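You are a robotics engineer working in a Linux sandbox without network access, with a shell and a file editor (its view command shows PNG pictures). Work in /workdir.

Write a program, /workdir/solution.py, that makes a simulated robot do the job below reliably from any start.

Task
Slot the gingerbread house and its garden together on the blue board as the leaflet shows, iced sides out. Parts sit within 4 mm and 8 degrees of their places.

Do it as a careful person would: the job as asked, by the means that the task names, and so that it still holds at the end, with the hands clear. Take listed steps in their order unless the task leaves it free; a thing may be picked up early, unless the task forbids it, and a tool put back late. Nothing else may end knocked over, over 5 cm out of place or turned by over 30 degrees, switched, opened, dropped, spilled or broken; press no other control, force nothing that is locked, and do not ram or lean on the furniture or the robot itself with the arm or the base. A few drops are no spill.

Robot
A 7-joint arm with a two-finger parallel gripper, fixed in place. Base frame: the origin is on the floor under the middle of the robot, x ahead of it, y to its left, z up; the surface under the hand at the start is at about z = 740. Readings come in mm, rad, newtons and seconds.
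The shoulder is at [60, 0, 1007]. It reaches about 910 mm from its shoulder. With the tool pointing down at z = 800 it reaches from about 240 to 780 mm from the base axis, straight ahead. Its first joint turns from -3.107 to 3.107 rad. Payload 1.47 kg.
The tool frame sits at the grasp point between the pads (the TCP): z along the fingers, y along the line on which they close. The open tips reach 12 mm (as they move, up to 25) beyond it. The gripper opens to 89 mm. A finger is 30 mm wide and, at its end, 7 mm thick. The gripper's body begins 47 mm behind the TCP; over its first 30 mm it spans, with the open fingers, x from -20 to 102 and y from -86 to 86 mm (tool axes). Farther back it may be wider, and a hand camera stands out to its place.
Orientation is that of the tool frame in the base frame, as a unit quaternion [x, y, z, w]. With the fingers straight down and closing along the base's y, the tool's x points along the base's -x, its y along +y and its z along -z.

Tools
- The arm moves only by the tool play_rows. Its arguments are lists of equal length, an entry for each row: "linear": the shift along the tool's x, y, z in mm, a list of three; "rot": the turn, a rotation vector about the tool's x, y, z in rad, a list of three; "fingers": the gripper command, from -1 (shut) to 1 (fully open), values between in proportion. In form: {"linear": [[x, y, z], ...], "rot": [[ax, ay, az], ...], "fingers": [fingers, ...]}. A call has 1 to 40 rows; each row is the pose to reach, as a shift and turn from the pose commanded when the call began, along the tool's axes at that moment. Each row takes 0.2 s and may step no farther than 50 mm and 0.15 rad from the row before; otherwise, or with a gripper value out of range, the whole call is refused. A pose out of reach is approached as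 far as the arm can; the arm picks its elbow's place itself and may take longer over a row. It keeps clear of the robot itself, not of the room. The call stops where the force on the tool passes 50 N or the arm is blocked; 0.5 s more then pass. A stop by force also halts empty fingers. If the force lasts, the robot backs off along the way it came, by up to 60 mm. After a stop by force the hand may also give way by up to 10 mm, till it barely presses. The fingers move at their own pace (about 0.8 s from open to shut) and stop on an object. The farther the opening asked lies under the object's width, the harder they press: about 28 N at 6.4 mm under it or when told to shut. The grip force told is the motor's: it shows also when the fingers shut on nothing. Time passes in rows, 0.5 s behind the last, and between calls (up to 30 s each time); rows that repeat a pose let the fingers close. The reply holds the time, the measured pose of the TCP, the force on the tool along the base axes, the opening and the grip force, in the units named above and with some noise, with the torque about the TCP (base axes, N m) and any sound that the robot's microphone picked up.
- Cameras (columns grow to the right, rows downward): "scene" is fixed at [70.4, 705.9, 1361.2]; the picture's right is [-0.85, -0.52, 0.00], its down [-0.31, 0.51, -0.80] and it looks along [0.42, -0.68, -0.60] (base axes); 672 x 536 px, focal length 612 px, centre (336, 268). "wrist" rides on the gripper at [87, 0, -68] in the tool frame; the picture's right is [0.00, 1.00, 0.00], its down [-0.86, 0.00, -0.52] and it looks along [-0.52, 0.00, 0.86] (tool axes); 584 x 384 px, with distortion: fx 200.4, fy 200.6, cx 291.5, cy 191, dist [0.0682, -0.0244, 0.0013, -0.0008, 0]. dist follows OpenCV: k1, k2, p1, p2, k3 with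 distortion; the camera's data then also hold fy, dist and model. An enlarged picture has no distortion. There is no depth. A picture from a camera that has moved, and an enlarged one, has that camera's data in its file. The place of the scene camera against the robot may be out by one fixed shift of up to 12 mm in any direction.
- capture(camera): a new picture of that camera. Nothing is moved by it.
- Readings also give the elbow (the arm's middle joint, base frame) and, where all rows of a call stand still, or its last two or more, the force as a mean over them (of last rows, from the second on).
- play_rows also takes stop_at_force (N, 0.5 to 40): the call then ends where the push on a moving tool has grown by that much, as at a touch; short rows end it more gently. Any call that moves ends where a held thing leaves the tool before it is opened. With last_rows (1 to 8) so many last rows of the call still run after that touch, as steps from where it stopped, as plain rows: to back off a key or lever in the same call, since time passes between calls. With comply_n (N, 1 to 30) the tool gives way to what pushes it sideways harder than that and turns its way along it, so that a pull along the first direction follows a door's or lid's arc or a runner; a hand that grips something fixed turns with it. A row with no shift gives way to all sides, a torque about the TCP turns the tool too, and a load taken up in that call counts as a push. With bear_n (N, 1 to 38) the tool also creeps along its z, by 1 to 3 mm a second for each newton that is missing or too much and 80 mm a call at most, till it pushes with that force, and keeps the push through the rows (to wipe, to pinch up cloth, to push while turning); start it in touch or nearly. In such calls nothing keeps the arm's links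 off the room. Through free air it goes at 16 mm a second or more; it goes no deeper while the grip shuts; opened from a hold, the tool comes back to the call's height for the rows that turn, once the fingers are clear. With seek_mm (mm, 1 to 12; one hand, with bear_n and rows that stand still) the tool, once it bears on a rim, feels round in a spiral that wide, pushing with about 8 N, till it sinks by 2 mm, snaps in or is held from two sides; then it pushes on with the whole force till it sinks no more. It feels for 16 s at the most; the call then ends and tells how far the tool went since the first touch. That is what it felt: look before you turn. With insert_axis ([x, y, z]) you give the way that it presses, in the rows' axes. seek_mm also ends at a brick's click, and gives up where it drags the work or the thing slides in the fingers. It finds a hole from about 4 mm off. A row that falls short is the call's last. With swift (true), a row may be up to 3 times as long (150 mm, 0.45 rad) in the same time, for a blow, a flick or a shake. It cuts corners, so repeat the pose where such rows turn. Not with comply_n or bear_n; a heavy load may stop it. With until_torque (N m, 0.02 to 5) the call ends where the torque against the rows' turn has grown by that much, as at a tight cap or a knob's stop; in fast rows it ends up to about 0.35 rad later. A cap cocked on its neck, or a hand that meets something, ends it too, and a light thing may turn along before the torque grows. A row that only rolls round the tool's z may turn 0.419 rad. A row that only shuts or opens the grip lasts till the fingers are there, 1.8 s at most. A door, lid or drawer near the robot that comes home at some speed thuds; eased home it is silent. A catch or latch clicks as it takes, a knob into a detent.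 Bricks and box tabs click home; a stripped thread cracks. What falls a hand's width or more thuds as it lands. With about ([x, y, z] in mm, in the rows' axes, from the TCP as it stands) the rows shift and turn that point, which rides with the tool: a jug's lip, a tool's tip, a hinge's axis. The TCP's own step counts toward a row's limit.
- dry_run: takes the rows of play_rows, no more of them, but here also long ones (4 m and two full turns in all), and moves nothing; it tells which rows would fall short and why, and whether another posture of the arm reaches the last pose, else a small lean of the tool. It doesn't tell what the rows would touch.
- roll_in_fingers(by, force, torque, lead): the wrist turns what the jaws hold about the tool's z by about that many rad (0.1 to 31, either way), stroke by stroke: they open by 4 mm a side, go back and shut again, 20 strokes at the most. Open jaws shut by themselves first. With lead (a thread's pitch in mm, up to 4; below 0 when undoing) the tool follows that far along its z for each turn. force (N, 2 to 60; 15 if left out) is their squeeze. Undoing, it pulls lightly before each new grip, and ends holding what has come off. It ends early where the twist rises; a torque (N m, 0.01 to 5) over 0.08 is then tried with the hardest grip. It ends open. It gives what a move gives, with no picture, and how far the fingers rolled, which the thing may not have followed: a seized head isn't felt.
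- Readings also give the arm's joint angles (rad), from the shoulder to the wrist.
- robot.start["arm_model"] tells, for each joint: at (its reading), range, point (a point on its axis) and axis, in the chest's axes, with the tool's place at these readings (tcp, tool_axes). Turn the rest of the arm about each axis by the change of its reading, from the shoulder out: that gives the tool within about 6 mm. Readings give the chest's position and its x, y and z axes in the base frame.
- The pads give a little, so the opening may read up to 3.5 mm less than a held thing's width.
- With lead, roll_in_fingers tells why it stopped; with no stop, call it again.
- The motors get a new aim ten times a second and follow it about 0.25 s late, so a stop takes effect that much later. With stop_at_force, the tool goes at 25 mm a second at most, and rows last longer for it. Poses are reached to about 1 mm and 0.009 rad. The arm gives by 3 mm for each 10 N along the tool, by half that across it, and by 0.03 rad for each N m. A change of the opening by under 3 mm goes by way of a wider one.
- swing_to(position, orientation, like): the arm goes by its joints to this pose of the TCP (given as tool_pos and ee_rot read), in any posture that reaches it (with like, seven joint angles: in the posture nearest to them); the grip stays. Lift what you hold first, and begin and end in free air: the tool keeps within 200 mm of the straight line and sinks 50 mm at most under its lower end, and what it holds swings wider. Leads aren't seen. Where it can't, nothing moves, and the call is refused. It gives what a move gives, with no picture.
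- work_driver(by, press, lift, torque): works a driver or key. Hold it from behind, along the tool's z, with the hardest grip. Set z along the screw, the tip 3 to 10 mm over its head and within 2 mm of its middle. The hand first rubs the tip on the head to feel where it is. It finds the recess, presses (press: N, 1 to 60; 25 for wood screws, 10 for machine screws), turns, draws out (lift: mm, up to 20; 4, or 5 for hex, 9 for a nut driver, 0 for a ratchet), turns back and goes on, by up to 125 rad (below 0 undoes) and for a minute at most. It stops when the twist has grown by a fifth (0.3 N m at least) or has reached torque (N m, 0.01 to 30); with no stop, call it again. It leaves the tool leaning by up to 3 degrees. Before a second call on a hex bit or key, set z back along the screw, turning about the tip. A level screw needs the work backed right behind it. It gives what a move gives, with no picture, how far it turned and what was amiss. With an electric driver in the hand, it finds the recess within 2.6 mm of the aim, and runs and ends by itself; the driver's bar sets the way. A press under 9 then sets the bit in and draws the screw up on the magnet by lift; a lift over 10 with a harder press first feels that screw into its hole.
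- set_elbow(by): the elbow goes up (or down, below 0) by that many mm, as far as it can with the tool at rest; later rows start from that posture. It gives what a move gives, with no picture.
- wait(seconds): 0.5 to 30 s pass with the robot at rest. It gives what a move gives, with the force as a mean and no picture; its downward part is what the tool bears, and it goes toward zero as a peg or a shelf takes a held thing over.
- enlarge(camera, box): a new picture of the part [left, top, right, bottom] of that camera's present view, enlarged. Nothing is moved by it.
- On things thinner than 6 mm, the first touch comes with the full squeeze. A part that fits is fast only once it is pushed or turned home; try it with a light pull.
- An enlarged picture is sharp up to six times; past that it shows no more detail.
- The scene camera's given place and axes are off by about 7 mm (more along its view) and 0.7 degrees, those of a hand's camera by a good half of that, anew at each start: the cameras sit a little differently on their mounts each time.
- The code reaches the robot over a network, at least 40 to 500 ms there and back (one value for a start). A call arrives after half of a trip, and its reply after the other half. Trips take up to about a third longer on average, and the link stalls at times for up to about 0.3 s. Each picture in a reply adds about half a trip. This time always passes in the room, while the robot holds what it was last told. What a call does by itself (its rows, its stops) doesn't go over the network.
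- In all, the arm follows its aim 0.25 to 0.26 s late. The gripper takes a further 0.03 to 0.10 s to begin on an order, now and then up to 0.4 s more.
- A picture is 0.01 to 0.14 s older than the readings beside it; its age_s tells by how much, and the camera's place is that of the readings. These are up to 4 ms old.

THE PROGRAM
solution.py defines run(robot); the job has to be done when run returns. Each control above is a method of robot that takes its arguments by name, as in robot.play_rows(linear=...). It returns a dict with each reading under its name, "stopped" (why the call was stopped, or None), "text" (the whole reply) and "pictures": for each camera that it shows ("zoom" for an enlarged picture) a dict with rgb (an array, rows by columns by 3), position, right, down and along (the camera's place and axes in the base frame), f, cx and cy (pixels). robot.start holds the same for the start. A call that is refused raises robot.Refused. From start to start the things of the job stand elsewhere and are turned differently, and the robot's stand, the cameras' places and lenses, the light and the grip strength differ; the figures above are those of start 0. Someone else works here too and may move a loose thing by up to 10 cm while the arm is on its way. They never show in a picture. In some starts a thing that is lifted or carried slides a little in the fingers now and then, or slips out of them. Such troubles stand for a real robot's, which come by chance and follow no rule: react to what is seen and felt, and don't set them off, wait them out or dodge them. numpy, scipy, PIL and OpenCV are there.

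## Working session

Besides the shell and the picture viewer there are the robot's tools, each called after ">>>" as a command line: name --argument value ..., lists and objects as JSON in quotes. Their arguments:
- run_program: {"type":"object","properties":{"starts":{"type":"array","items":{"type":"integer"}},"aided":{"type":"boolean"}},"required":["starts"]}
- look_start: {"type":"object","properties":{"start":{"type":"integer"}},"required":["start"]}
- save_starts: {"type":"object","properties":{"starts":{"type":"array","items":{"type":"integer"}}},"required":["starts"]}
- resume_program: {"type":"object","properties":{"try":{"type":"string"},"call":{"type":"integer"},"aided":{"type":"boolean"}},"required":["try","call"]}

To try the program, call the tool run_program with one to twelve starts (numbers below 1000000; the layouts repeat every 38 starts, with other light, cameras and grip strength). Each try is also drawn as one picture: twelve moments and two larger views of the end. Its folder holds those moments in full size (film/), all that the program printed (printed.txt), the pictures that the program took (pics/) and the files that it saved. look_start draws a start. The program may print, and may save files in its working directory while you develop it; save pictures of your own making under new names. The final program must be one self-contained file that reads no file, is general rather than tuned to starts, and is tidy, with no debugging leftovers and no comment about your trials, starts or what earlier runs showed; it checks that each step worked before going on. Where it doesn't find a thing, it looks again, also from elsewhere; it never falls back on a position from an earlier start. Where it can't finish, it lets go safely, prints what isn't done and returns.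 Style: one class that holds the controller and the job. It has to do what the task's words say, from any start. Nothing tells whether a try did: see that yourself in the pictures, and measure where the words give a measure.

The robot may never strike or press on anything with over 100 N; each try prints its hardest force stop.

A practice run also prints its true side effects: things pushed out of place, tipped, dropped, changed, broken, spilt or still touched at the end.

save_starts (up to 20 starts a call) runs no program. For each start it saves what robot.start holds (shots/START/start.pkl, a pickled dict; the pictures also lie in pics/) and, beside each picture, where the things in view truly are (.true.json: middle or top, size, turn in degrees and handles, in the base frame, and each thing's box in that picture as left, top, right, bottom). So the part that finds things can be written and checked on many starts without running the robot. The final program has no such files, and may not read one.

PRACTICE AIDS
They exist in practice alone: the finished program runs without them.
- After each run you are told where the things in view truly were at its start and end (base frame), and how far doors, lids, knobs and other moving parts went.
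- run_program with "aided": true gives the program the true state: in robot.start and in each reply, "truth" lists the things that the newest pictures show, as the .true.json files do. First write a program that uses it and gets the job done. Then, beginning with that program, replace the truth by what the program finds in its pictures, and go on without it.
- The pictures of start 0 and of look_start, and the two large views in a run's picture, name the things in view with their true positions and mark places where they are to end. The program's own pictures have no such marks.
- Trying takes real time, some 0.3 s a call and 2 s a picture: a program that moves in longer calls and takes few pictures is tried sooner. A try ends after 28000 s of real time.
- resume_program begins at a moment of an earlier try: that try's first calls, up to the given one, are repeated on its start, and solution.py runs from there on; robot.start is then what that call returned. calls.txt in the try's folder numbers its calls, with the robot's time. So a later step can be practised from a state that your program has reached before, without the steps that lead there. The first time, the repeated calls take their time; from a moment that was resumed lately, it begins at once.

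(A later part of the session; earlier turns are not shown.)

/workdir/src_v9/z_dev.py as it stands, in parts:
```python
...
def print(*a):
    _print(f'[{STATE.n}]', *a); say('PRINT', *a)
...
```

>>> run_program --starts '[135,138,139,140,141,142,143,144,145,146,147,148]'

```text
start 135: the program ran to its end; ended at 759 s after 401 calls; force stops 0; side effects: none; picture: runs/050_start135/film.png
truly, at the start (base frame, mm): house board middle [527.0, 58.0, 754.0], turned -164.0 degrees; gingerbread side wall middle [430.0, 359.0, 784.0], turned -109.0 degrees; gingerbread gable middle [541.0, 320.0, 800.0], turned -109.0 degrees; gingerbread roof panel middle [661.0, 535.0, 753.0], turned -113.0 degrees; striped lollipop middle [721.0, -276.0, 748.0], turned -166.0 degrees; gingerbread side wall middle [484.0, 340.0, 784.0], turned -109.0 degrees; gingerbread gable middle [598.0, 300.0, 800.0], turned -109.0 degrees; gingerbread roof panel middle [527.0, -406.0, 753.0], turned 66.0 degrees; striped lollipop middle [391.0, -139.0, 748.0], turned 50.0 degrees; chimney ridge middle [532.0, -163.0, 784.0], turned -91.0 degrees; biscuit door middle [476.0, -109.0, 775.0], turned -91.0 degrees; gingerbread fence middle [475.0, -192.0, 770.0], turned -91.0 degrees; short tree half middle [593.0, -125.0, 780.0], turned -91.0 degrees; tall tree half middle [591.0, -205.0, 792.0], turned -91.0 degrees; biscuit rack middle [565.0, -164.0, 753.0], turned -91.0 degrees
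truly, at the end (base frame, mm): house board middle [527.0, 58.0, 754.0], turned -164.0 degrees; gingerbread side wall middle [600.0, 56.0, 786.0], turned 105.0 degrees; gingerbread gable middle [551.0, 84.0, 802.0], turned -164.0 degrees; gingerbread roof panel middle [517.0, 34.0, 840.0], turned 16.0 degrees; striped lollipop middle [502.0, 122.0, 786.0], turned 2.0 degrees; gingerbread side wall middle [523.0, 35.0, 786.0], turned -75.0 degrees; gingerbread gable middle [572.0, 8.0, 802.0], turned 16.0 degrees; gingerbread roof panel middle [606.0, 59.0, 840.0], turned -164.0 degrees; striped lollipop middle [571.0, 143.0, 786.0], turned 16.0 degrees; chimney ridge middle [561.0, 46.0, 866.0], turned -74.0 degrees; biscuit door middle [548.0, 92.0, 777.0], turned -166.0 degrees; gingerbread fence middle [435.0, 102.0, 772.0], turned -164.0 degrees; short tree half middle [454.0, 1.0, 782.0], turned -165.0 degrees; tall tree half middle [454.0, 1.0, 794.0], turned -75.0 degrees; biscuit rack middle [515.0, 329.0, 751.0], turned -109.0 degrees; leaflet middle [856.0, 39.0, 873.0], turned -85.0 degrees
The house and its garden stand.

start 138: the program ran to its end; ended at 1034 s after 501 calls; force stops 0; side effects: none; picture: runs/050_start138/film.png
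truly, at the start (base frame, mm): house board middle [468.0, -43.0, 754.0], turned 174.0 degrees; gingerbread side wall middle [497.0, 206.0, 784.0], turned -100.0 degrees; gingerbread gable middle [613.0, 186.0, 800.0], turned -100.0 degrees; gingerbread roof panel middle [440.0, 381.0, 753.0], turned -137.0 degrees; striped lollipop middle [607.0, -365.0, 748.0], turned 90.0 degrees; gingerbread side wall middle [554.0, 196.0, 784.0], turned -100.0 degrees; gingerbread gable middle [673.0, 175.0, 800.0], turned -100.0 degrees; gingerbread roof panel middle [555.0, -540.0, 753.0], turned -120.0 degrees; chimney ridge middle [454.0, -280.0, 784.0], turned -115.0 degrees; biscuit door middle [424.0, -208.0, 775.0], turned -115.0 degrees; gingerbread fence middle [390.0, -283.0, 770.0], turned -115.0 degrees; short tree half middle [525.0, -268.0, 780.0], turned -115.0 degrees; tall tree half middle [492.0, -341.0, 792.0], turned -115.0 degrees; biscuit rack middle [586.0, 190.0, 751.0], turned -100.0 degrees
truly, at the end (base frame, mm): house board middle [468.0, -43.0, 754.0], turned 174.0 degrees; gingerbread side wall middle [535.0, -72.0, 786.0], turned 84.0 degrees; gingerbread gable middle [499.0, -28.0, 802.0], turned 174.0 degrees; gingerbread roof panel middle [449.0, -62.0, 840.0], turned -6.0 degrees; striped lollipop middle [470.0, 23.0, 786.0], turned 39.0 degrees; gingerbread side wall middle [456.0, -63.0, 786.0], turned -96.0 degrees; gingerbread gable middle [491.0, -107.0, 802.0], turned -6.0 degrees; gingerbread roof panel middle [541.0, -72.0, 840.0], turned -6.0 degrees; striped lollipop middle [541.0, 17.0, 786.0], turned -66.0 degrees; chimney ridge middle [496.0, -68.0, 866.0], turned -96.0 degrees; biscuit door middle [501.0, -20.0, 777.0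], turned 173.0 degrees; gingerbread fence middle [400.0, 31.0, 772.0], turned 174.0 degrees; short tree half middle [379.0, -68.0, 782.0], turned -6.0 degrees; tall tree half middle [380.0, -68.0, 794.0], turned -97.0 degrees; biscuit rack middle [584.0, 191.0, 751.0], turned -100.0 degrees; leaflet middle [782.0, -140.0, 873.0], turned -86.0 degrees
Part 4: the gable slipped out of the fingers
The house and its garden stand.

start 139: the program ran to its end; ended at 886 s after 467 calls; force stops 0; side effects: none; picture: runs/050_start139/film.png
truly, at the start (base frame, mm): house board middle [550.0, 0.0, 754.0], turned 93.0 degrees; gingerbread side wall middle [496.0, 294.0, 784.0], turned -102.0 degrees; gingerbread gable middle [611.0, 270.0, 800.0], turned -102.0 degrees; gingerbread roof panel middle [627.0, 477.0, 753.0], turned 48.0 degrees; striped lollipop middle [709.0, -299.0, 754.0], turned -27.0 degrees; gingerbread side wall middle [552.0, 282.0, 784.0], turned -102.0 degrees; gingerbread gable middle [670.0, 258.0, 800.0], turned -102.0 degrees; gingerbread roof panel middle [420.0, -478.0, 753.0], turned -140.0 degrees; striped lollipop middle [727.0, -82.0, 748.0], turned 103.0 degrees; chimney ridge middle [563.0, -262.0, 784.0], turned -85.0 degrees; biscuit door middle [502.0, -213.0, 775.0], turned -85.0 degrees; gingerbread fence middle [508.0, -296.0, 770.0], turned -85.0 degrees; short tree half middle [619.0, -217.0, 780.0], turned -85.0 degrees; tall tree half middle [626.0, -296.0, 792.0], turned -85.0 degrees; biscuit rack middle [596.0, -259.0, 753.0], turned -85.0 degrees
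truly, at the end (base frame, mm): house board middle [550.0, 0.0, 754.0], turned 93.0 degrees; gingerbread side wall middle [532.0, -70.0, 786.0], turned 3.0 degrees; gingerbread gable middle [571.0, -29.0, 802.0], turned 92.0 degrees; gingerbread roof panel middle [533.0, -76.0, 840.0], turned -88.0 degrees; striped lollipop middle [619.0, 10.0, 786.0], turned -41.0 degrees; gingerbread side wall middle [529.0, 10.0, 786.0], turned -178.0 degrees; gingerbread gable middle [491.0, -32.0, 802.0], turned -88.0 degrees; gingerbread roof panel middle [529.0, 16.0, 840.0], turned -88.0 degrees; striped lollipop middle [621.0, -61.0, 786.0], turned -148.0 degrees; chimney ridge middle [531.0, -31.0, 866.0], turned -177.0 degrees; biscuit door middle [579.0, -29.0, 777.0], turned 92.0 degrees; gingerbread fence middle [613.0, 79.0, 772.0], turned 92.0 degrees; short tree half middle [512.0, 86.0, 782.0], turned -87.0 degrees; tall tree half middle [511.0, 85.0, 794.0], turned -178.0 degrees; biscuit rack middle [595.0, -259.0, 753.0], turned -85.0 degrees; leaflet middle [911.0, -54.0, 873.0], turned -91.0 degrees
Part 7: the roof slipped out of the fingers
The house and its garden stand.

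start 140: the program ran to its end; ended at 780 s after 410 calls; force stops 0; side effects: none; picture: runs/050_start140/film.png
truly, at the start (base frame, mm): house board middle [489.0, -85.0, 754.0], turned -2.0 degrees; gingerbread side wall middle [412.0, 115.0, 784.0], turned -76.0 degrees; gingerbread gable middle [526.0, 143.0, 800.0], turned -76.0 degrees; gingerbread roof panel middle [572.0, 309.0, 753.0], turned -98.0 degrees; striped lollipop middle [737.0, -352.0, 748.0], turned -40.0 degrees; gingerbread side wall middle [468.0, 129.0, 784.0], turned -76.0 degrees; gingerbread gable middle [585.0, 158.0, 800.0], turned -76.0 degrees; gingerbread roof panel middle [513.0, -507.0, 753.0], turned 0.0 degrees; striped lollipop middle [411.0, -343.0, 748.0], turned -147.0 degrees; chimney ridge middle [512.0, -335.0, 784.0], turned -85.0 degrees; biscuit door middle [450.0, -287.0, 775.0], turned -85.0 degrees; gingerbread fence middle [457.0, -370.0, 770.0], turned -85.0 degrees; short tree half middle [568.0, -290.0, 780.0], turned -85.0 degrees; tall tree half middle [575.0, -369.0, 792.0], turned -85.0 degrees; biscuit rack middle [500.0, 137.0, 751.0], turned -76.0 degrees; leaflet middle [803.0, -49.0, 873.0], turned -92.0 degrees
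truly, at the end (base frame, mm): house board middle [489.0, -85.0, 754.0], turned -2.0 degrees; gingerbread side wall middle [420.0, -61.0, 786.0], turned -93.0 degrees; gingerbread gable middle [458.0, -102.0, 802.0], turned -2.0 degrees; gingerbread roof panel middle [506.0, -64.0, 840.0], turned 178.0 degrees; striped lollipop middle [420.0, -151.0, 786.0], turned -152.0 degrees; gingerbread side wall middle [500.0, -63.0, 786.0], turned 87.0 degrees; gingerbread gable middle [461.0, -22.0, 802.0], turned 178.0 degrees; gingerbread roof panel middle [413.0, -61.0, 840.0], turned 178.0 degrees; striped lollipop middle [493.0, -154.0, 786.0], turned -151.0 degrees; chimney ridge middle [460.0, -63.0, 866.0], turned 88.0 degrees; biscuit door middle [458.0, -111.0, 777.0], turned -3.0 degrees; gingerbread fence middle [562.0, -154.0, 772.0], turned -2.0 degrees; short tree half middle [576.0, -53.0, 782.0], turned 178.0 degrees; tall tree half middle [577.0, -53.0, 794.0], turned 88.0 degrees; biscuit rack middle [546.0, -332.0, 753.0], turned -85.0 degrees; biscuit rack middle [500.0, 137.0, 751.0], turned -76.0 degrees
The house and its garden stand.

start 141: the program ran to its end; ended at 855 s after 467 calls; force stops 0; side effects: none; picture: runs/050_start141/film.png
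truly, at the start (base frame, mm): house board middle [559.0, 67.0, 754.0], turned 158.0 degrees; gingerbread side wall middle [560.0, 299.0, 784.0], turned -88.0 degrees; gingerbread gable middle [676.0, 303.0, 800.0], turned -88.0 degrees; gingerbread roof panel middle [493.0, 479.0, 753.0], turned 147.0 degrees; striped lollipop middle [504.0, -170.0, 748.0], turned -101.0 degrees; gingerbread side wall middle [617.0, 301.0, 784.0], turned -88.0 degrees; gingerbread gable middle [737.0, 305.0, 800.0], turned -88.0 degrees; gingerbread roof panel middle [615.0, -411.0, 753.0], turned -172.0 degrees; striped lollipop middle [473.0, -255.0, 748.0], turned -124.0 degrees; chimney ridge middle [665.0, -167.0, 784.0], turned -87.0 degrees; biscuit door middle [605.0, -116.0, 775.0], turned -87.0 degrees; gingerbread fence middle [609.0, -199.0, 770.0], turned -87.0 degrees; short tree half middle [723.0, -124.0, 780.0], turned -87.0 degrees; tall tree half middle [727.0, -204.0, 792.0], turned -87.0 degrees; biscuit rack middle [649.0, 302.0, 751.0], turned -88.0 degrees
truly, at the end (base frame, mm): house board middle [559.0, 67.0, 754.0], turned 158.0 degrees; gingerbread side wall middle [616.0, 21.0, 786.0], turned 68.0 degrees; gingerbread gable middle [594.0, 73.0, 802.0], turned 158.0 degrees; gingerbread roof panel middle [536.0, 53.0, 840.0], turned 158.0 degrees; striped lollipop middle [647.0, 104.0, 786.0], turned -8.0 degrees; gingerbread side wall middle [542.0, 51.0, 786.0], turned -112.0 degrees; gingerbread gable middle [563.0, -2.0, 802.0], turned -22.0 degrees; gingerbread roof panel middle [622.0, 20.0, 840.0], turned 158.0 degrees; striped lollipop middle [579.0, 132.0, 786.0], turned 38.0 degrees; chimney ridge middle [579.0, 35.0, 866.0], turned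 -113.0 degrees; biscuit door middle [596.0, 81.0, 777.0], turned 156.0 degrees; gingerbread fence middle [513.0, 157.0, 772.0], turned 158.0 degrees; short tree half middle [466.0, 66.0, 782.0], turned -22.0 degrees; tall tree half middle [465.0, 66.0, 794.0], turned 68.0 degrees; biscuit rack middle [649.0, 302.0, 751.0], turned -88.0 degrees; biscuit rack middle [698.0, -165.0, 753.0], turned -87.0 degrees
Part 8: the roof isn't where it was
The house and its garden stand.

start 142: the program ran to its end; ended at 748 s after 420 calls; force stops 0; side effects: none; picture: runs/050_start142/film.png
truly, at the start (base frame, mm): house board middle [536.0, -114.0, 754.0], turned -91.0 degrees; gingerbread side wall middle [502.0, 131.0, 784.0], turned -74.0 degrees; gingerbread gable middle [614.0, 164.0, 800.0], turned -74.0 degrees; gingerbread roof panel middle [555.0, 390.0, 753.0], turned 8.0 degrees; striped lollipop middle [675.0, -243.0, 752.0], turned 150.0 degrees; gingerbread side wall middle [557.0, 147.0, 784.0], turned -74.0 degrees; gingerbread gable middle [673.0, 181.0, 800.0], turned -74.0 degrees; gingerbread roof panel middle [353.0, -505.0, 753.0], turned -83.0 degrees; striped lollipop middle [673.0, -413.0, 754.0], turned -124.0 degrees; chimney ridge middle [519.0, -345.0, 784.0], turned -90.0 degrees; biscuit door middle [462.0, -292.0, 775.0], turned -90.0 degrees; gingerbread fence middle [462.0, -375.0, 770.0], turned -90.0 degrees; short tree half middle [579.0, -305.0, 780.0], turned -90.0 degrees; tall tree half middle [579.0, -385.0, 792.0], turned -90.0 degrees; biscuit rack middle [588.0, 157.0, 751.0], turned -74.0 degrees
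truly, at the end (base frame, mm): house board middle [536.0, -114.0, 754.0], turned -91.0 degrees; gingerbread side wall middle [560.0, -45.0, 786.0], turned 179.0 degrees; gingerbread gable middle [519.0, -85.0, 802.0], turned -91.0 degrees; gingerbread roof panel middle [561.0, -39.0, 840.0], turned -91.0 degrees; striped lollipop middle [469.0, -46.0, 786.0], turned 13.0 degrees; gingerbread side wall middle [558.0, -125.0, 786.0], turned -1.0 degrees; gingerbread gable middle [599.0, -86.0, 802.0], turned 89.0 degrees; gingerbread roof panel middle [558.0, -132.0, 840.0], turned 89.0 degrees; striped lollipop middle [469.0, -119.0, 786.0], turned 56.0 degrees; chimney ridge middle [559.0, -85.0, 866.0], turned 179.0 degrees; biscuit door middle [511.0, -84.0, 777.0], turned -91.0 degrees; gingerbread fence middle [468.0, -189.0, 772.0], turned -91.0 degrees; short tree half middle [569.0, -201.0, 782.0], turned 89.0 degrees; tall tree half middle [569.0, -202.0, 794.0], turned -2.0 degrees; biscuit rack middle [588.0, 157.0, 751.0], turned -74.0 degrees; biscuit rack middle [552.0, -345.0, 753.0], turned -90.0 degrees
The house and its garden stand.

start 143: the program ran to its end; ended at 1056 s after 556 calls; force stops 0; side effects: none; picture: runs/050_start143/film.png
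truly, at the start (base frame, mm): house board middle [734.0, -5.0, 754.0], turned -92.0 degrees; gingerbread side wall middle [550.0, 229.0, 784.0], turned -74.0 degrees; gingerbread gable middle [662.0, 262.0, 800.0], turned -74.0 degrees; gingerbread roof panel middle [643.0, 464.0, 753.0], turned -71.0 degrees; striped lollipop middle [517.0, -78.0, 748.0], turned 105.0 degrees; gingerbread side wall middle [604.0, 245.0, 784.0], turned -74.0 degrees; gingerbread gable middle [720.0, 280.0, 800.0], turned -74.0 degrees; gingerbread roof panel middle [648.0, -418.0, 753.0], turned 105.0 degrees; striped lollipop middle [809.0, -362.0, 748.0], turned 97.0 degrees; chimney ridge middle [559.0, -236.0, 784.0], turned -89.0 degrees; biscuit door middle [501.0, -184.0, 775.0], turned -89.0 degrees; gingerbread fence middle [502.0, -267.0, 770.0], turned -89.0 degrees; short tree half middle [618.0, -195.0, 780.0], turned -89.0 degrees; tall tree half middle [619.0, -275.0, 792.0], turned -89.0 degrees; biscuit rack middle [636.0, 255.0, 751.0], turned -74.0 degrees
truly, at the end (base frame, mm): house board middle [734.0, -5.0, 754.0], turned -92.0 degrees; gingerbread side wall middle [758.0, 64.0, 786.0], turned 177.0 degrees; gingerbread gable middle [717.0, 27.0, 802.0], turned -92.0 degrees; gingerbread roof panel middle [754.0, -21.0, 840.0], turned -93.0 degrees; striped lollipop middle [670.0, 65.0, 786.0], turned 119.0 degrees; gingerbread side wall middle [755.0, -16.0, 786.0], turned -2.0 degrees; gingerbread gable middle [797.0, 23.0, 802.0], turned 88.0 degrees; gingerbread roof panel middle [759.0, 71.0, 840.0], turned 87.0 degrees; striped lollipop middle [666.0, -8.0, 786.0], turned 133.0 degrees; chimney ridge middle [756.0, 25.0, 866.0], turned -3.0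 degrees; biscuit door middle [709.0, 27.0, 777.0], turned -92.0 degrees; gingerbread fence middle [666.0, -78.0, 772.0], turned -92.0 degrees; short tree half middle [766.0, -92.0, 782.0], turned 88.0 degrees; tall tree half middle [766.0, -92.0, 794.0], turned 178.0 degrees; biscuit rack middle [635.0, 255.0, 751.0], turned -74.0 degrees; leaflet middle [985.0, 84.0, 873.0], turned -86.0 degrees
Part 7: the roof wouldn't go in
The house and its garden stand.

start 144: the program ran to its end; ended at 785 s after 439 calls; force stops 0; side effects: none; picture: runs/050_start144/film.png
truly, at the start (base frame, mm): house board middle [460.0, -26.0, 754.0], turned -166.0 degrees; gingerbread side wall middle [437.0, 220.0, 784.0], turned -85.0 degrees; gingerbread gable middle [554.0, 230.0, 800.0], turned -85.0 degrees; gingerbread roof panel middle [566.0, 411.0, 753.0], turned -93.0 degrees; striped lollipop middle [613.0, -206.0, 754.0], turned 31.0 degrees; gingerbread side wall middle [494.0, 225.0, 784.0], turned -85.0 degrees; gingerbread gable middle [614.0, 235.0, 800.0], turned -85.0 degrees; gingerbread roof panel middle [519.0, -473.0, 753.0], turned 123.0 degrees; striped lollipop middle [726.0, -375.0, 748.0], turned 167.0 degrees; chimney ridge middle [519.0, -295.0, 784.0], turned -90.0 degrees; biscuit door middle [462.0, -242.0, 775.0], turned -90.0 degrees; gingerbread fence middle [462.0, -325.0, 770.0], turned -90.0 degrees; short tree half middle [579.0, -255.0, 780.0], turned -90.0 degrees; tall tree half middle [579.0, -335.0, 792.0], turned -90.0 degrees; biscuit rack middle [527.0, 227.0, 751.0], turned -85.0 degrees; leaflet middle [825.0, -36.0, 873.0], turned -93.0 degrees
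truly, at the end (base frame, mm): house board middle [460.0, -26.0, 754.0], turned -166.0 degrees; gingerbread side wall middle [533.0, -30.0, 786.0], turned 104.0 degrees; gingerbread gable middle [485.0, -1.0, 802.0], turned -166.0 degrees; gingerbread roof panel middle [540.0, -30.0, 840.0], turned -166.0 degrees; striped lollipop middle [507.0, 54.0, 786.0], turned -47.0 degrees; gingerbread side wall middle [456.0, -50.0, 786.0], turned -76.0 degrees; gingerbread gable middle [505.0, -79.0, 802.0], turned 14.0 degrees; gingerbread roof panel middle [450.0, -51.0, 840.0], turned 14.0 degrees; striped lollipop middle [438.0, 37.0, 786.0], turned 45.0 degrees; chimney ridge middle [495.0, -40.0, 866.0], turned -76.0 degrees; biscuit door middle [483.0, 7.0, 777.0], turned -167.0 degrees; gingerbread fence middle [371.0, 19.0, 772.0], turned -166.0 degrees; short tree half middle [386.0, -81.0, 782.0], turned 14.0 degrees; tall tree half middle [386.0, -81.0, 794.0], turned -76.0 degrees; biscuit rack middle [527.0, 227.0, 751.0], turned -85.0 degrees; leaflet middle [825.0, -36.0, 873.0], turned -93.0 degrees
The house and its garden stand.

start 145: the program ran to its end; ended at 818 s after 426 calls; force stops 0; side effects: none; picture: runs/050_start145/film.png
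truly, at the start (base frame, mm): house board middle [479.0, -116.0, 754.0], turned 163.0 degrees; gingerbread side wall middle [386.0, 135.0, 784.0], turned -94.0 degrees; gingerbread gable middle [503.0, 126.0, 800.0], turned -94.0 degrees; gingerbread roof panel middle [491.0, 335.0, 753.0], turned -178.0 degrees; striped lollipop middle [695.0, -132.0, 748.0], turned -69.0 degrees; gingerbread side wall middle [443.0, 131.0, 784.0], turned -94.0 degrees; gingerbread gable middle [564.0, 122.0, 800.0], turned -94.0 degrees; gingerbread roof panel middle [516.0, -554.0, 753.0], turned -142.0 degrees; striped lollipop middle [404.0, -473.0, 748.0], turned -145.0 degrees; chimney ridge middle [471.0, -362.0, 784.0], turned -82.0 degrees; biscuit door middle [407.0, -318.0, 775.0], turned -82.0 degrees; gingerbread fence middle [419.0, -400.0, 770.0], turned -82.0 degrees; short tree half middle [524.0, -313.0, 780.0], turned -82.0 degrees; tall tree half middle [536.0, -392.0, 792.0], turned -82.0 degrees; biscuit rack middle [503.0, -357.0, 753.0], turned -82.0 degrees
truly, at the end (base frame, mm): house board middle [479.0, -116.0, 754.0], turned 163.0 degrees; gingerbread side wall middle [539.0, -157.0, 786.0], turned 73.0 degrees; gingerbread gable middle [513.0, -107.0, 802.0], turned 162.0 degrees; gingerbread roof panel middle [457.0, -130.0, 840.0], turned -18.0 degrees; striped lollipop middle [495.0, -48.0, 786.0], turned -31.0 degrees; gingerbread side wall middle [462.0, -133.0, 786.0], turned -107.0 degrees; gingerbread gable middle [488.0, -184.0, 802.0], turned -18.0 degrees; gingerbread roof panel middle [544.0, -161.0, 840.0], turned 162.0 degrees; striped lollipop middle [564.0, -69.0, 786.0], turned -46.0 degrees; chimney ridge middle [501.0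, -145.0, 866.0], turned -108.0 degrees; biscuit door middle [516.0, -99.0, 777.0], turned 162.0 degrees; gingerbread fence middle [426.0, -31.0, 772.0], turned 163.0 degrees; short tree half middle [387.0, -123.0, 782.0], turned 163.0 degrees; tall tree half middle [386.0, -123.0, 794.0], turned -107.0 degrees; leaflet middle [857.0, -35.0, 873.0], turned -85.0 degrees; biscuit rack middle [476.0, 128.0, 751.0], turned -94.0 degrees
The house and its garden stand.

start 146: the program ran to its end; ended at 840 s after 432 calls; force stops 0; side effects: none; picture: runs/050_start146/film.png
truly, at the start (base frame, mm): house board middle [405.0, -11.0, 754.0], turned 10.0 degrees; gingerbread side wall middle [364.0, 220.0, 784.0], turned -77.0 degrees; gingerbread gable middle [478.0, 246.0, 800.0], turned -77.0 degrees; gingerbread roof panel middle [477.0, 452.0, 753.0], turned 127.0 degrees; striped lollipop middle [658.0, 38.0, 748.0], turned 127.0 degrees; gingerbread side wall middle [420.0, 233.0, 784.0], turned -77.0 degrees; gingerbread gable middle [538.0, 260.0, 800.0], turned -77.0 degrees; gingerbread roof panel middle [639.0, -409.0, 753.0], turned -79.0 degrees; striped lollipop middle [419.0, -360.0, 748.0], turned -16.0 degrees; chimney ridge middle [440.0, -236.0, 784.0], turned -91.0 degrees; biscuit door middle [383.0, -182.0, 775.0], turned -91.0 degrees; gingerbread fence middle [382.0, -265.0, 770.0], turned -91.0 degrees; short tree half middle [500.0, -197.0, 780.0], turned -91.0 degrees; tall tree half middle [499.0, -277.0, 792.0], turned -91.0 degrees; biscuit rack middle [473.0, -236.0, 753.0], turned -91.0 degrees
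truly, at the end (base frame, mm): house board middle [405.0, -11.0, 754.0], turned 10.0 degrees; gingerbread side wall middle [332.0, -1.0, 786.0], turned -80.0 degrees; gingerbread gable middle [378.0, -33.0, 802.0], turned 10.0 degrees; gingerbread roof panel middle [416.0, 16.0, 840.0], turned -170.0 degrees; striped lollipop middle [423.0, -77.0, 786.0], turned -110.0 degrees; gingerbread side wall middle [411.0, 13.0, 786.0], turned 100.0 degrees; gingerbread gable middle [364.0, 46.0, 802.0], turned -170.0 degrees; gingerbread roof panel middle [326.0, -1.0, 840.0], turned -170.0 degrees; striped lollipop middle [351.0, -90.0, 786.0], turned 160.0 degrees; chimney ridge middle [371.0, 7.0, 866.0], turned 100.0 degrees; biscuit door middle [380.0, -43.0, 777.0], turned 10.0 degrees; gingerbread fence middle [492.0, -63.0, 772.0], turned 10.0 degrees; short tree half middle [484.0, 38.0, 782.0], turned -170.0 degrees; tall tree half middle [484.0, 38.0, 794.0], turned 100.0 degrees; biscuit rack middle [472.0, -236.0, 753.0], turned -91.0 degrees; biscuit rack middle [452.0, 240.0, 751.0], turned -77.0 degrees
The house and its garden stand.

start 147: the program ran to its end; ended at 997 s after 545 calls; force stops 0; side effects: none; picture: runs/050_start147/film.png
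truly, at the start (base frame, mm): house board middle [548.0, -31.0, 754.0], turned -179.0 degrees; gingerbread side wall middle [372.0, 233.0, 784.0], turned -104.0 degrees; gingerbread gable middle [485.0, 206.0, 800.0], turned -104.0 degrees; gingerbread roof panel middle [669.0, 344.0, 753.0], turned 140.0 degrees; striped lollipop middle [659.0, -170.0, 748.0], turned -118.0 degrees; gingerbread side wall middle [427.0, 220.0, 784.0], turned -104.0 degrees; gingerbread gable middle [545.0, 191.0, 800.0], turned -104.0 degrees; gingerbread roof panel middle [551.0, -522.0, 753.0], turned -161.0 degrees; striped lollipop middle [366.0, -276.0, 748.0], turned -76.0 degrees; chimney ridge middle [544.0, -298.0, 784.0], turned -86.0 degrees; biscuit door middle [483.0, -249.0, 775.0], turned -86.0 degrees; gingerbread fence middle [489.0, -332.0, 770.0], turned -86.0 degrees; short tree half middle [601.0, -254.0, 780.0], turned -86.0 degrees; tall tree half middle [606.0, -334.0, 792.0], turned -86.0 degrees; biscuit rack middle [459.0, 212.0, 751.0], turned -104.0 degrees
truly, at the end (base frame, mm): house board middle [548.0, -31.0, 754.0], turned -179.0 degrees; gingerbread side wall middle [618.0, -51.0, 786.0], turned 91.0 degrees; gingerbread gable middle [577.0, -11.0, 802.0], turned -179.0 degrees; gingerbread roof panel middle [532.0, -52.0, 840.0], turned 1.0 degrees; striped lollipop middle [613.0, 38.0, 786.0], turned 161.0 degrees; gingerbread side wall middle [538.0, -52.0, 786.0], turned -89.0 degrees; gingerbread gable middle [578.0, -91.0, 802.0], turned 1.0 degrees; gingerbread roof panel middle [624.0, -51.0, 840.0], turned -179.0 degrees; striped lollipop middle [542.0, 38.0, 786.0], turned -29.0 degrees; chimney ridge middle [578.0, -51.0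, 866.0], turned -90.0 degrees; biscuit door middle [577.0, -4.0, 777.0], turned -179.0 degrees; gingerbread fence middle [471.0, 34.0, 772.0], turned -180.0 degrees; short tree half middle [462.0, -66.0, 782.0], turned 1.0 degrees; tall tree half middle [461.0, -66.0, 794.0], turned -90.0 degrees; leaflet middle [833.0, -7.0, 873.0], turned -82.0 degrees; biscuit rack middle [459.0, 212.0, 751.0], turned -104.0 degrees
Part 8: the roof slipped out of the fingers
Part 8: the fingers didn't shut on the roof
Part 8: the roof isn't where it was
Part 9: the short tree slipped out of the fingers
The house and its garden stand.

start 148: the program ran to its end; ended at 858 s after 494 calls; force stops 0; side effects: none; picture: runs/050_start148/film.png
truly, at the start (base frame, mm): house board middle [568.0, 35.0, 754.0], turned 176.0 degrees; gingerbread side wall middle [552.0, 239.0, 784.0], turned -92.0 degrees; gingerbread gable middle [669.0, 235.0, 800.0], turned -92.0 degrees; gingerbread roof panel middle [533.0, 432.0, 753.0], turned -66.0 degrees; striped lollipop middle [468.0, -239.0, 748.0], turned 180.0 degrees; gingerbread side wall middle [609.0, 237.0, 784.0], turned -92.0 degrees; gingerbread gable middle [730.0, 233.0, 800.0], turned -92.0 degrees; gingerbread roof panel middle [403.0, -345.0, 753.0], turned -70.0 degrees; striped lollipop middle [756.0, -66.0, 748.0], turned 142.0 degrees; chimney ridge middle [627.0, -207.0, 784.0], turned -93.0 degrees; biscuit door middle [573.0, -150.0, 775.0], turned -93.0 degrees; gingerbread fence middle [568.0, -233.0, 770.0], turned -93.0 degrees; short tree half middle [689.0, -170.0, 780.0], turned -93.0 degrees; tall tree half middle [685.0, -250.0, 792.0], turned -93.0 degrees; biscuit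 rack middle [660.0, -208.0, 753.0], turned -93.0 degrees
truly, at the end (base frame, mm): house board middle [568.0, 35.0, 754.0], turned 176.0 degrees; gingerbread side wall middle [637.0, 10.0, 786.0], turned 87.0 degrees; gingerbread gable middle [600.0, 53.0, 802.0], turned 176.0 degrees; gingerbread roof panel middle [644.0, 12.0, 840.0], turned 176.0 degrees; striped lollipop middle [640.0, 99.0, 786.0], turned -5.0 degrees; gingerbread side wall middle [557.0, 15.0, 786.0], turned -94.0 degrees; gingerbread gable middle [595.0, -27.0, 802.0], turned -4.0 degrees; gingerbread roof panel middle [552.0, 17.0, 840.0], turned -4.0 degrees; striped lollipop middle [567.0, 104.0, 786.0], turned 40.0 degrees; chimney ridge middle [598.0, 13.0, 866.0], turned -94.0 degrees; biscuit door middle [600.0, 61.0, 777.0], turned 176.0 degrees; gingerbread fence middle [497.0, 105.0, 772.0], turned 176.0 degrees; short tree half middle [481.0, 6.0, 782.0], turned 176.0 degrees; tall tree half middle [480.0, 7.0, 794.0], turned -94.0 degrees; biscuit rack middle [642.0, 236.0, 751.0], turned -92.0 degrees; leaflet middle [965.0, -15.0, 873.0], turned -87.0 degrees
Part 7: the roof slipped out of the fingers
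Part 8: the roof slipped out of the fingers
The house and its garden stand.
```

```bash
cd /workdir && cat check.py | head -30; python check.py <<'E'
135 527 58 -164; 600 56 786 105; 551 84 802 -164; 517 34 840 16; 502 122 786 2; 523 35 786 -75; 572 8 802 16; 606 59 840 -164; 571 143 786 16; 561 46 866 -74; 548 92 777 -166; 435 102 772 -164; 454 1 782 -165; 454 1 794 -75
138 468 -43 174; 535 -72 786 84; 499 -28 802 174; 449 -62 840 -6; 470 23 786 39; 456 -63 786 -96; 491 -107 802 -6; 541 -72 840 -6; 541 17 786 -66; 496 -68 866 -96; 501 -20 777 173; 400 31 772 174; 379 -68 782 -6; 380 -68 794 -97
139 550 0 93; 532 -70 786 3; 571 -29 802 92; 533 -76 840 -88; 619 10 786 -41; 529 10 786 -178; 491 -32 802 -88; 529 16 840 -88; 621 -61 786 -148; 531 -31 866 -177; 579 -29 777 92; 613 79 772 92; 512 86 782 -87; 511 85 794 -178
140 489 -85 -2; 420 -61 786 -93; 458 -102 802 -2; 506 -64 840 178; 420 -151 786 -152; 500 -63 786 87; 461 -22 802 178; 413 -61 840 178; 493 -154 786 -151; 460 -63 866 88; 458 -111 777 -3; 562 -154 772 -2; 576 -53 782 178; 577 -53 794 88
141 559 67 158; 616 21 786 68; 594 73 802 158; 536 53 840 158; 647 104 786 -8; 542 51 786 -112; 563 -2 802 -22; 622 20 840 158; 579 132 786 38; 579 35 866 -113; 596 81 777 156; 513 157 772 158; 466 66 782 -22; 465 66 794 68
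142 536 -114 -91; 560 -45 786 179; 519 -85 802 -91; 561 -39 840 -91; 469 -46 786 13; 558 -125 786 -1; 599 -86 802 89; 558 -132 840 89; 469 -119 786 56; 559 -85 866 179; 511 -84 777 -91; 468 -189 772 -91; 569 -201 782 89; 569 -202 794 -2
143 734 -5 -92; 758 64 786 177; 717 27 802 -92; 754 -21 840 -93; 670 65 786 119; 755 -16 786 -2; 797 23 802 88; 759 71 840 87; 666 -8 786 133; 756 25 866 -3; 709 27 777 -92; 666 -78 772 -92; 766 -92 782 88; 766 -92 794 178
144 460 -26 -166; 533 -30 786 104; 485 -1 802 -166; 540 -30 840 -166; 507 54 786 -47; 456 -50 786 -76; 505 -79 802 14; 450 -51 840 14; 438 37 786 45; 495 -40 866 -76; 483 7 777 -167; 371 19 772 -166; 386 -81 782 14; 386 -81 794 -76
145 479 -116 163; 539 -157 786 73; 513 -107 802 162; 457 -130 840 -18; 495 -48 786 -31; 462 -133 786 -107; 488 -184 802 -18; 544 -161 840 162; 564 -69 786 -46; 501 -145 866 -108; 516 -99 777 162; 426 -31 772 163; 387 -123 782 163; 386 -123 794 -107
146 405 -11 10; 332 -1 786 -80; 378 -33 802 10; 416 16 840 -170; 423 -77 786 -110; 411 13 786 100; 364 46 802 -170; 326 -1 840 -170; 351 -90 786 160; 371 7 866 100; 380 -43 777 10; 492 -63 772 10; 484 38 782 -170; 484 38 794 100
147 548 -31 -179; 618 -51 786 91; 577 -11 802 -179; 532 -52 840 1; 613 38 786 161; 538 -52 786 -89; 578 -91 802 1; 624 -51 840 -179; 542 38 786 -29; 578 -51 866 -90; 577 -4 777 -179; 471 34 772 -180; 462 -66 782 1; 461 -66 794 -90
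148 568 35 176; 637 10 786 87; 600 53 802 176; 644 12 840 176; 640 99 786 -5; 557 15 786 -94; 595 -27 802 -4; 552 17 840 -4; 567 104 786 40; 598 13 866 -94; 600 61 777 176; 497 105 772 176; 481 6 782 176; 480 7 794 -94
E
sed -n '/^class HouseBuilder/,/def follow/p' solution.py
```

```text
# order: board; wall, gable, roof, lolli, wall, gable, roof, lolli, ridge, door, fence, short, tall  (x y z yaw)
import numpy as np,sys
K='wall gable roof lolli wall gable roof lolli ridge door fence short tall'.split()
P={'wall':([(-70,22,786,-90),(10,22,786,90)],360),'gable':([(-30,-18,802,0),(-30,62,802,180)],360),'roof':([(-76,22,840,0),(16,22,840,0)],180),
   'lolli':([(-66,-68,786,0),(6,-68,786,0)],0),'ridge':([(-30,22,866,90)],180),'door':([(-30,-26.5,777,0)],360),'fence':([(76,-66,772,0)],360),'short':([(86,35,782,0)],180),'tall':([(86,35,794,90)],180)}
for line in sys.stdin:
    v=list(map(float,line.replace(';',' ').split())); n=int(v[0]); bx,by,a=v[1:4]; c,s=np.cos(np.radians(a)),np.sin(np.radians(a)); out=[]; used=set()
    for k,(x,y,z,t) in zip(K,np.reshape(v[4:],(-1,4))):
        q=np.array([c*(x-bx)+s*(y-by),-s*(x-bx)+c*(y-by),z]); g=min(P[k][0],key=lambda g:np.linalg.norm(q-g[:3])); m=P[k][1]; used.add((k,g))
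        out.append((np.linalg.norm(q-g[:3]),abs((t-a-g[3]+m/2)%m-m/2) if m else 0,k))
    print(n,'places filled',len(used),'worst %.1f mm (%s)'%(max(out)[0],max(out)[2]),'worst %.0f deg'%max(o[1] for o in out))
135 places filled 13 worst 1.7 mm (roof) worst 2 deg
138 places filled 13 worst 2.4 mm (lolli) worst 1 deg
139 places filled 13 worst 2.4 mm (short) worst 1 deg
140 places filled 13 worst 1.1 mm (ridge) worst 1 deg
141 places filled 13 worst 2.0 mm (roof) worst 2 deg
142 places filled 13 worst 1.8 mm (roof) worst 1 deg
143 places filled 13 worst 2.3 mm (lolli) worst 1 deg
144 places filled 13 worst 2.0 mm (lolli) worst 1 deg
145 places filled 13 worst 2.4 mm (roof) worst 1 deg
146 places filled 13 worst 2.7 mm (roof) worst 0 deg
147 places filled 13 worst 2.2 mm (tall) worst 1 deg
148 places filled 13 worst 4.6 mm (roof) worst 1 deg
class HouseBuilder:
    """Finds the kit with the cameras and slots it together. A step that doesn't work raises RuntimeError."""

    def __init__(self, robot):
        self.robot = robot
        self.model = arm_model(robot.start)
        self.held = self.grip = None            # the part in the fingers and its pose in the tool's frame
        self.source = self.target = None        # where and how that part was taken, and where it is to go
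        self.note(robot.start)
        self.opening = WIDEST
        self.lenses = [as_six(inverse(self.tool) @ camera_pose(robot.start["pictures"]["wrist"]))]
        self.mount, self.tripod = SimpleNamespace(pose=np.eye(4)), SimpleNamespace(pose=np.eye(4), trusted=True)
        self.table = 740.0
        self.board, self.things, self.skins = None, [], {}
        self.ground = np.array([(450.0, 0.0)])  # spots where the table is known to be
        self.placed = {}                        # by the number of the step

    # ------------------------------------------------------------ moving

    def note(self, reply, aim=None):
        """Takes in the readings after a move to an aim, and notices when the fingers have lost their part."""
        self.reply, self.joints = reply, np.array(reply["joint angles"])
        self.tool = pose(reply["tool_pos"], Rotation.from_quat(reply["ee_rot"]).as_matrix())
        self.aim = self.tool if aim is None or reply["stopped"] or "out of reach" in reply["text"] else aim
        if self.held and (reply["gripper_force"] < 1 or reply["grip_width"] < self.source.width / 2):
            thing, self.held, self.grip = self.held, None, None
            end = min(self.source, self.target, key=lambda each: np.linalg.norm((each.goal - self.tool)[:2, 3]))
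            thing.pose, thing.base, thing.lost = end.goal, end.base, True
            raise RuntimeError(f"the {thing.kind} slipped out of the fingers")

    def follow(self, poses, step=30.0, **options):
```

View /workdir/runs/050_start147/film.png

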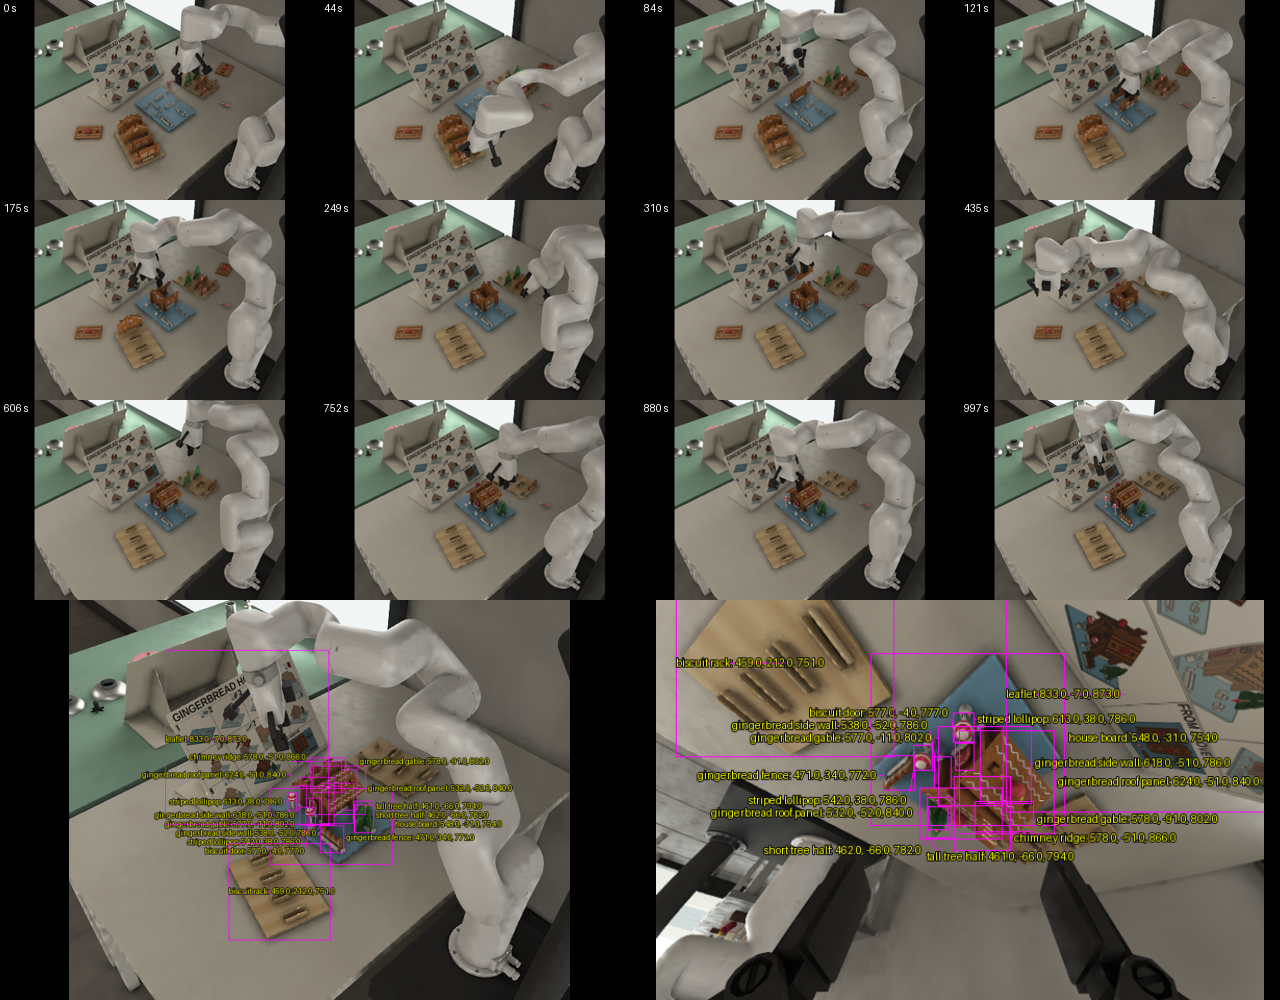

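View /workdir/runs/050_start148/film.png

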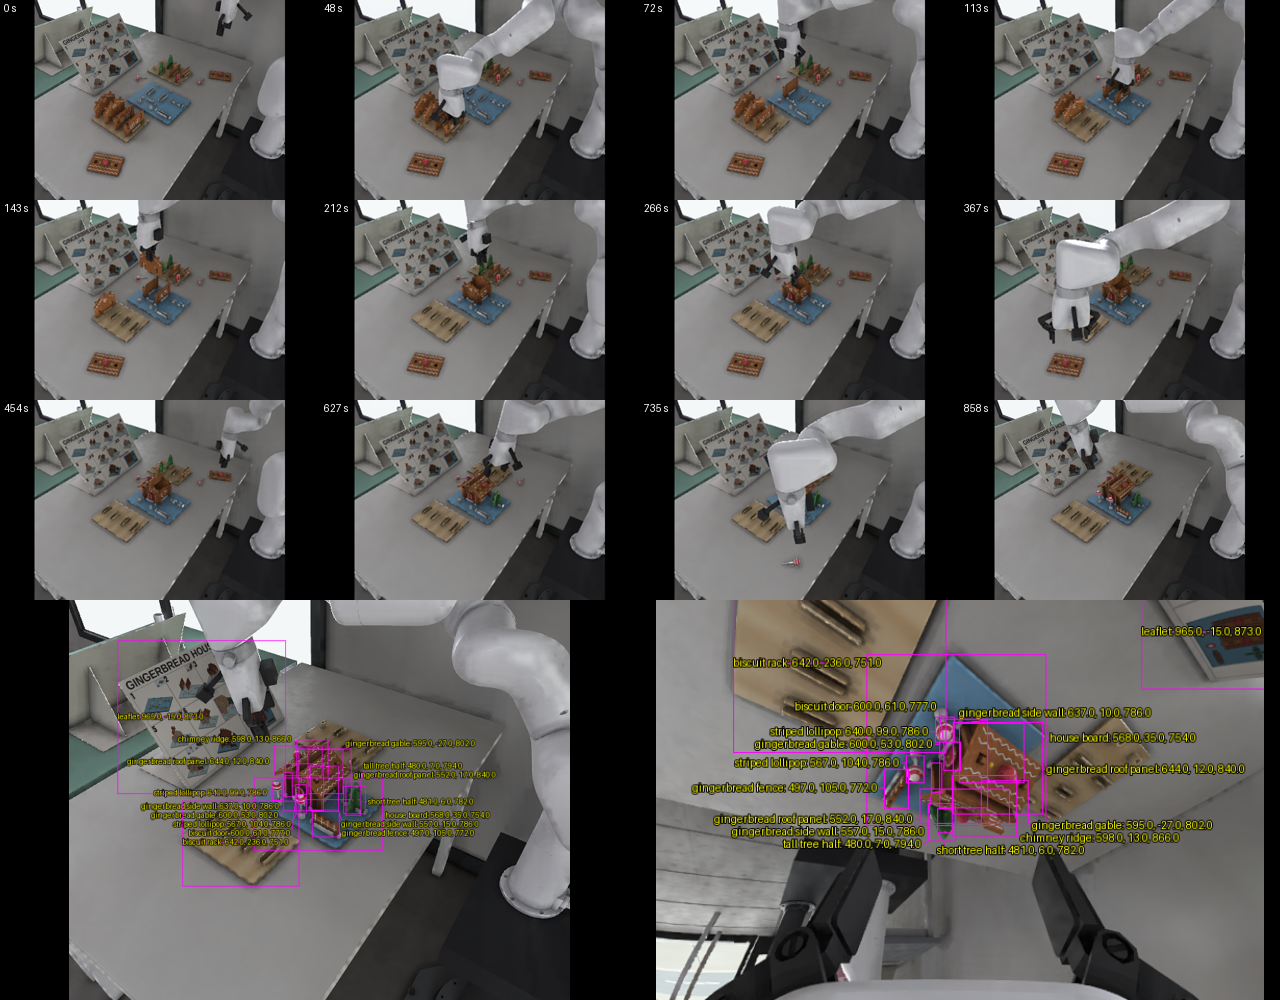

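```bash
cd /workdir && python - <<'E'
R='runs/050_start148'
calls=[l.split() for l in open(R+'/calls.txt') if l[0].isdigit()]
s=''
last=0
for c in calls[165:345]:
    t=float(c[1]); s+=f"{c[0]}:{c[-1][0]}({t-last:.1f}) "; last=t
print(s)
E
ls runs/050_start148/pics | tail -8; ls runs/050_start148/film; sed -n '/^def seats/,/^class HouseBuilder/p' solution.py
```

```text
166:p(284.2) 167:w(1.1) 168:e(0.1) 169:p(5.3) 170:p(1.4) 171:p(2.8) 172:s(2.0) 173:w(1.1) 174:e(0.1) 175:e(0.1) 176:p(3.4) 177:w(1.1) 178:e(0.1) 179:e(0.2) 180:p(5.3) 181:p(1.2) 182:p(1.7) 183:p(1.7) 184:s(2.3) 185:w(1.0) 186:e(0.1) 187:e(0.2) 188:s(6.9) 189:w(1.0) 190:e(0.1) 191:s(2.9) 192:s(1.3) 193:s(1.3) 194:s(1.3) 195:s(1.3) 196:w(1.1) 197:e(0.1) 198:s(1.7) 199:p(1.6) 200:p(1.8) 201:w(1.0) 202:e(0.1) 203:p(4.8) 204:p(2.0) 205:p(1.4) 206:p(2.4) 207:p(1.4) 208:p(1.8) 209:s(4.0) 210:w(1.1) 211:e(0.2) 212:s(2.8) 213:s(1.2) 214:s(1.3) 215:s(1.2) 216:s(1.4) 217:w(1.1) 218:e(0.1) 219:s(1.6) 220:s(1.3) 221:s(1.3) 222:s(1.3) 223:s(2.8) 224:w(1.1) 225:e(0.1) 226:s(3.0) 227:s(1.2) 228:s(1.3) 229:s(1.5) 230:s(1.3) 231:w(1.1) 232:e(0.1) 233:s(1.7) 234:s(0.8) 235:s(0.9) 236:s(1.0) 237:s(1.1) 238:s(0.9) 239:s(0.8) 240:s(0.9) 241:p(1.6) 242:p(1.8) 243:w(1.1) 244:e(0.1) 245:p(4.4) 246:p(2.0) 247:p(1.4) 248:p(2.8) 249:s(2.5) 250:s(1.6) 251:w(1.1) 252:e(0.1) 253:e(0.1) 254:p(3.9) 255:w(1.1) 256:e(0.0) 257:e(0.2) 258:p(5.3) 259:p(1.2) 260:p(2.1) 261:p(1.7) 262:s(2.3) 263:w(1.1) 264:e(0.1) 265:e(0.1) 266:s(3.7) 267:w(1.1) 268:e(0.1) 269:s(4.4) 270:w(1.1) 271:e(0.1) 272:s(5.1) 273:p(1.6) 274:p(1.8) 275:w(1.3) 276:e(0.1) 277:p(4.5) 278:p(2.0) 279:p(1.4) 280:p(2.7) 281:p(1.2) 282:p(1.8) 283:s(1.0) 284:w(1.1) 285:e(0.0) 286:s(4.5) 287:w(1.1) 288:e(0.1) 289:s(4.4) 290:w(1.1) 291:e(0.1) 292:s(4.5) 293:w(1.1) 294:e(0.1) 295:s(1.9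) 296:p(1.6) 297:p(1.7) 298:w(1.1) 299:e(0.1) 300:p(4.4) 301:p(1.7) 302:p(1.4) 303:p(2.9) 304:s(1.7) 305:w(1.1) 306:e(0.1) 307:e(0.2) 308:p(3.3) 309:w(1.1) 310:e(0.1) 311:e(0.1) 312:p(5.5) 313:p(1.6) 314:p(2.2) 315:p(1.7) 316:s(2.6) 317:w(1.1) 318:e(0.1) 319:e(0.1) 320:s(8.3) 321:w(1.0) 322:e(0.1) 323:s(7.1) 324:p(1.6) 325:p(1.6) 326:w(1.1) 327:e(0.1) 328:p(4.3) 329:p(1.2) 330:p(2.8) 331:s(2.9) 332:w(1.1) 333:e(0.1) 334:e(0.2) 335:p(3.0) 336:w(1.1) 337:e(0.1) 338:e(0.1) 339:p(4.6) 340:p(1.2) 341:p(2.4) 342:p(1.6) 343:s(2.1) 344:w(1.1) 345:e(0.2) 
538_zoom.json
538_zoom.png
539_zoom.json
539_zoom.png
542_zoom.json
542_zoom.png
545_zoom.json
545_zoom.png
00_0s.png
01_48s.png
02_72s.png
03_113s.png
04_143s.png
05_212s.png
06_266s.png
07_367s.png
08_454s.png
09_627s.png
10_735s.png
11_858s.png
def seats(kind):
    """The poses, against its place, in which a part can be let go, each with a cost.

    Beyond the arm's upright reach a plate goes in tipped, as deep as the play lets it, and slides home by itself.
    """
    found = [(np.eye(4), 0.0)]
    if kind in GUIDES:
        start, length, play = GUIDES[kind]
        for tip in (-3, 3, -5, 5, -7, 7, -9, 9):
            depth = min(length, 0.9 * play / np.tan(np.radians(abs(tip))))
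            pivot = start + depth / 2
            found.append((shift(z=pivot + length - depth) @ turn("x", tip) @ shift(z=-pivot), abs(tip)))
    return [(seat @ turn("z", yaw), cost) for seat, cost in found for yaw in range(0, 360, HANDLING[kind].symmetry)]


def entry_offsets(kind, seat):
    """From a part's seat to its entry, and on to where it hovers; the door hovers clear of the gable."""
    entry = HANDLING[kind].entry
    return [seat[:3, :3] @ stop for stop in ((0, 0, entry + 3), (0, -6 * (kind == "door"), entry + 14))]


def lean(tools):
    """Degrees between a tool's z and straight down."""
    return np.degrees(np.arccos(np.clip(-tools[..., 2, 2], -1, 1)))


def turned_like(kind, place, model):
    """Of the poses that a part's symmetry makes the same as one pose, that which is turned most like another."""
    return min((place @ turn("z", yaw) for yaw in range(0, 360, HANDLING[kind].symmetry)),
               key=lambda each: gap_between(each, model)[1])


def seating_errors(kind, place):
    """The likely offsets of a part that was let go at a place: it may stick on its way in, and a lollipop may lean."""
    leans = [apply(turn("z", bearing), (4, 0, 0)) for bearing in range(0, 360, 60) if kind == "lollipop"]
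    return [height * place[:3, 2] for height in np.arange(0, HANDLING[kind].entry + 4, 3)] + leans


def misfit(thing, place):
    """How far (mm, degrees) a part is from a place, taken at its middle. It can't be lower than what bears it."""
    middle, place = bounds(thing.mesh).mean(axis=0), turned_like(thing.kind, place, thing.pose)
    offset, angle = apply(thing.pose, middle) - apply(place, middle), gap_between(thing.pose, place)[1]
    if thing.kind == "lollipop":        # the ball shows best how it leans in its socket
        aside = (thing.pose - place)[:2, 3]
        offset[:2], angle = 0.6 * aside, np.degrees(np.linalg.norm(aside) / STICK_LENGTH)
    return np.linalg.norm([*offset[:2], max(offset[2], 0)]), angle


def mate_drift(mate, place, goal):
    """How far a placed part is to the side of its place, up where it meets a part that goes to the goal."""
    actual = turned_like(mate.kind, mate.pose, place)
    meeting = (apply(inverse(place), goal[:3, 3])[0], 0, 0.9 * mate.mesh.edges[..., 2].max())
    return np.clip(apply(actual, meeting) - apply(place, meeting), -2, 2) * (1, 1, 0)


# ---------------------------------------------------------------- the job

TRAVEL_HEIGHT = 180         # of the hand's lowest point over the table: clear of the finished house
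GENTLE = 3.6                # how far the fingers are told to shut past the width of the door, which is brittle
NARROWEST_GENTLE = 6.05     # told to shut farther than this, they meet a thing with their full force
TRIES = 12                  # for each step

# Where a part is aimed, along and across its slot (mm), attempt after attempt.
FEELING = [(0, 0), (0, 0), (0, 2.2), (0, -2.2), (2, 0), (-2, 0)]

# How far (mm, degrees) something may be off since it was last seen.
STEADY = (0.7, 0.7, 0.2, 0.05, 0.05, 0.3)       # the board or a rack
STANDING = (4, 4, 1, 3, 3, 4)                   # a part in a rack or on the table
SEATED = (0.5, 0.5, 0.1, 0.5, 0.5, 0.5)         # a part in its place
LET_GO = (3, 3, 3, 4, 4, 4)                     # a part that was just put down

# Rounds of views over the whole table: the camera's radius and height, the tool's tilt, and the bearings.
SURVEYS = [(430, 440, 43, (36, 0, -36)), (560, 340, 38, (-45, -15, 15, 45)), (340, 360, 31, (50, 0, -50))]


class HouseBuilder:
```

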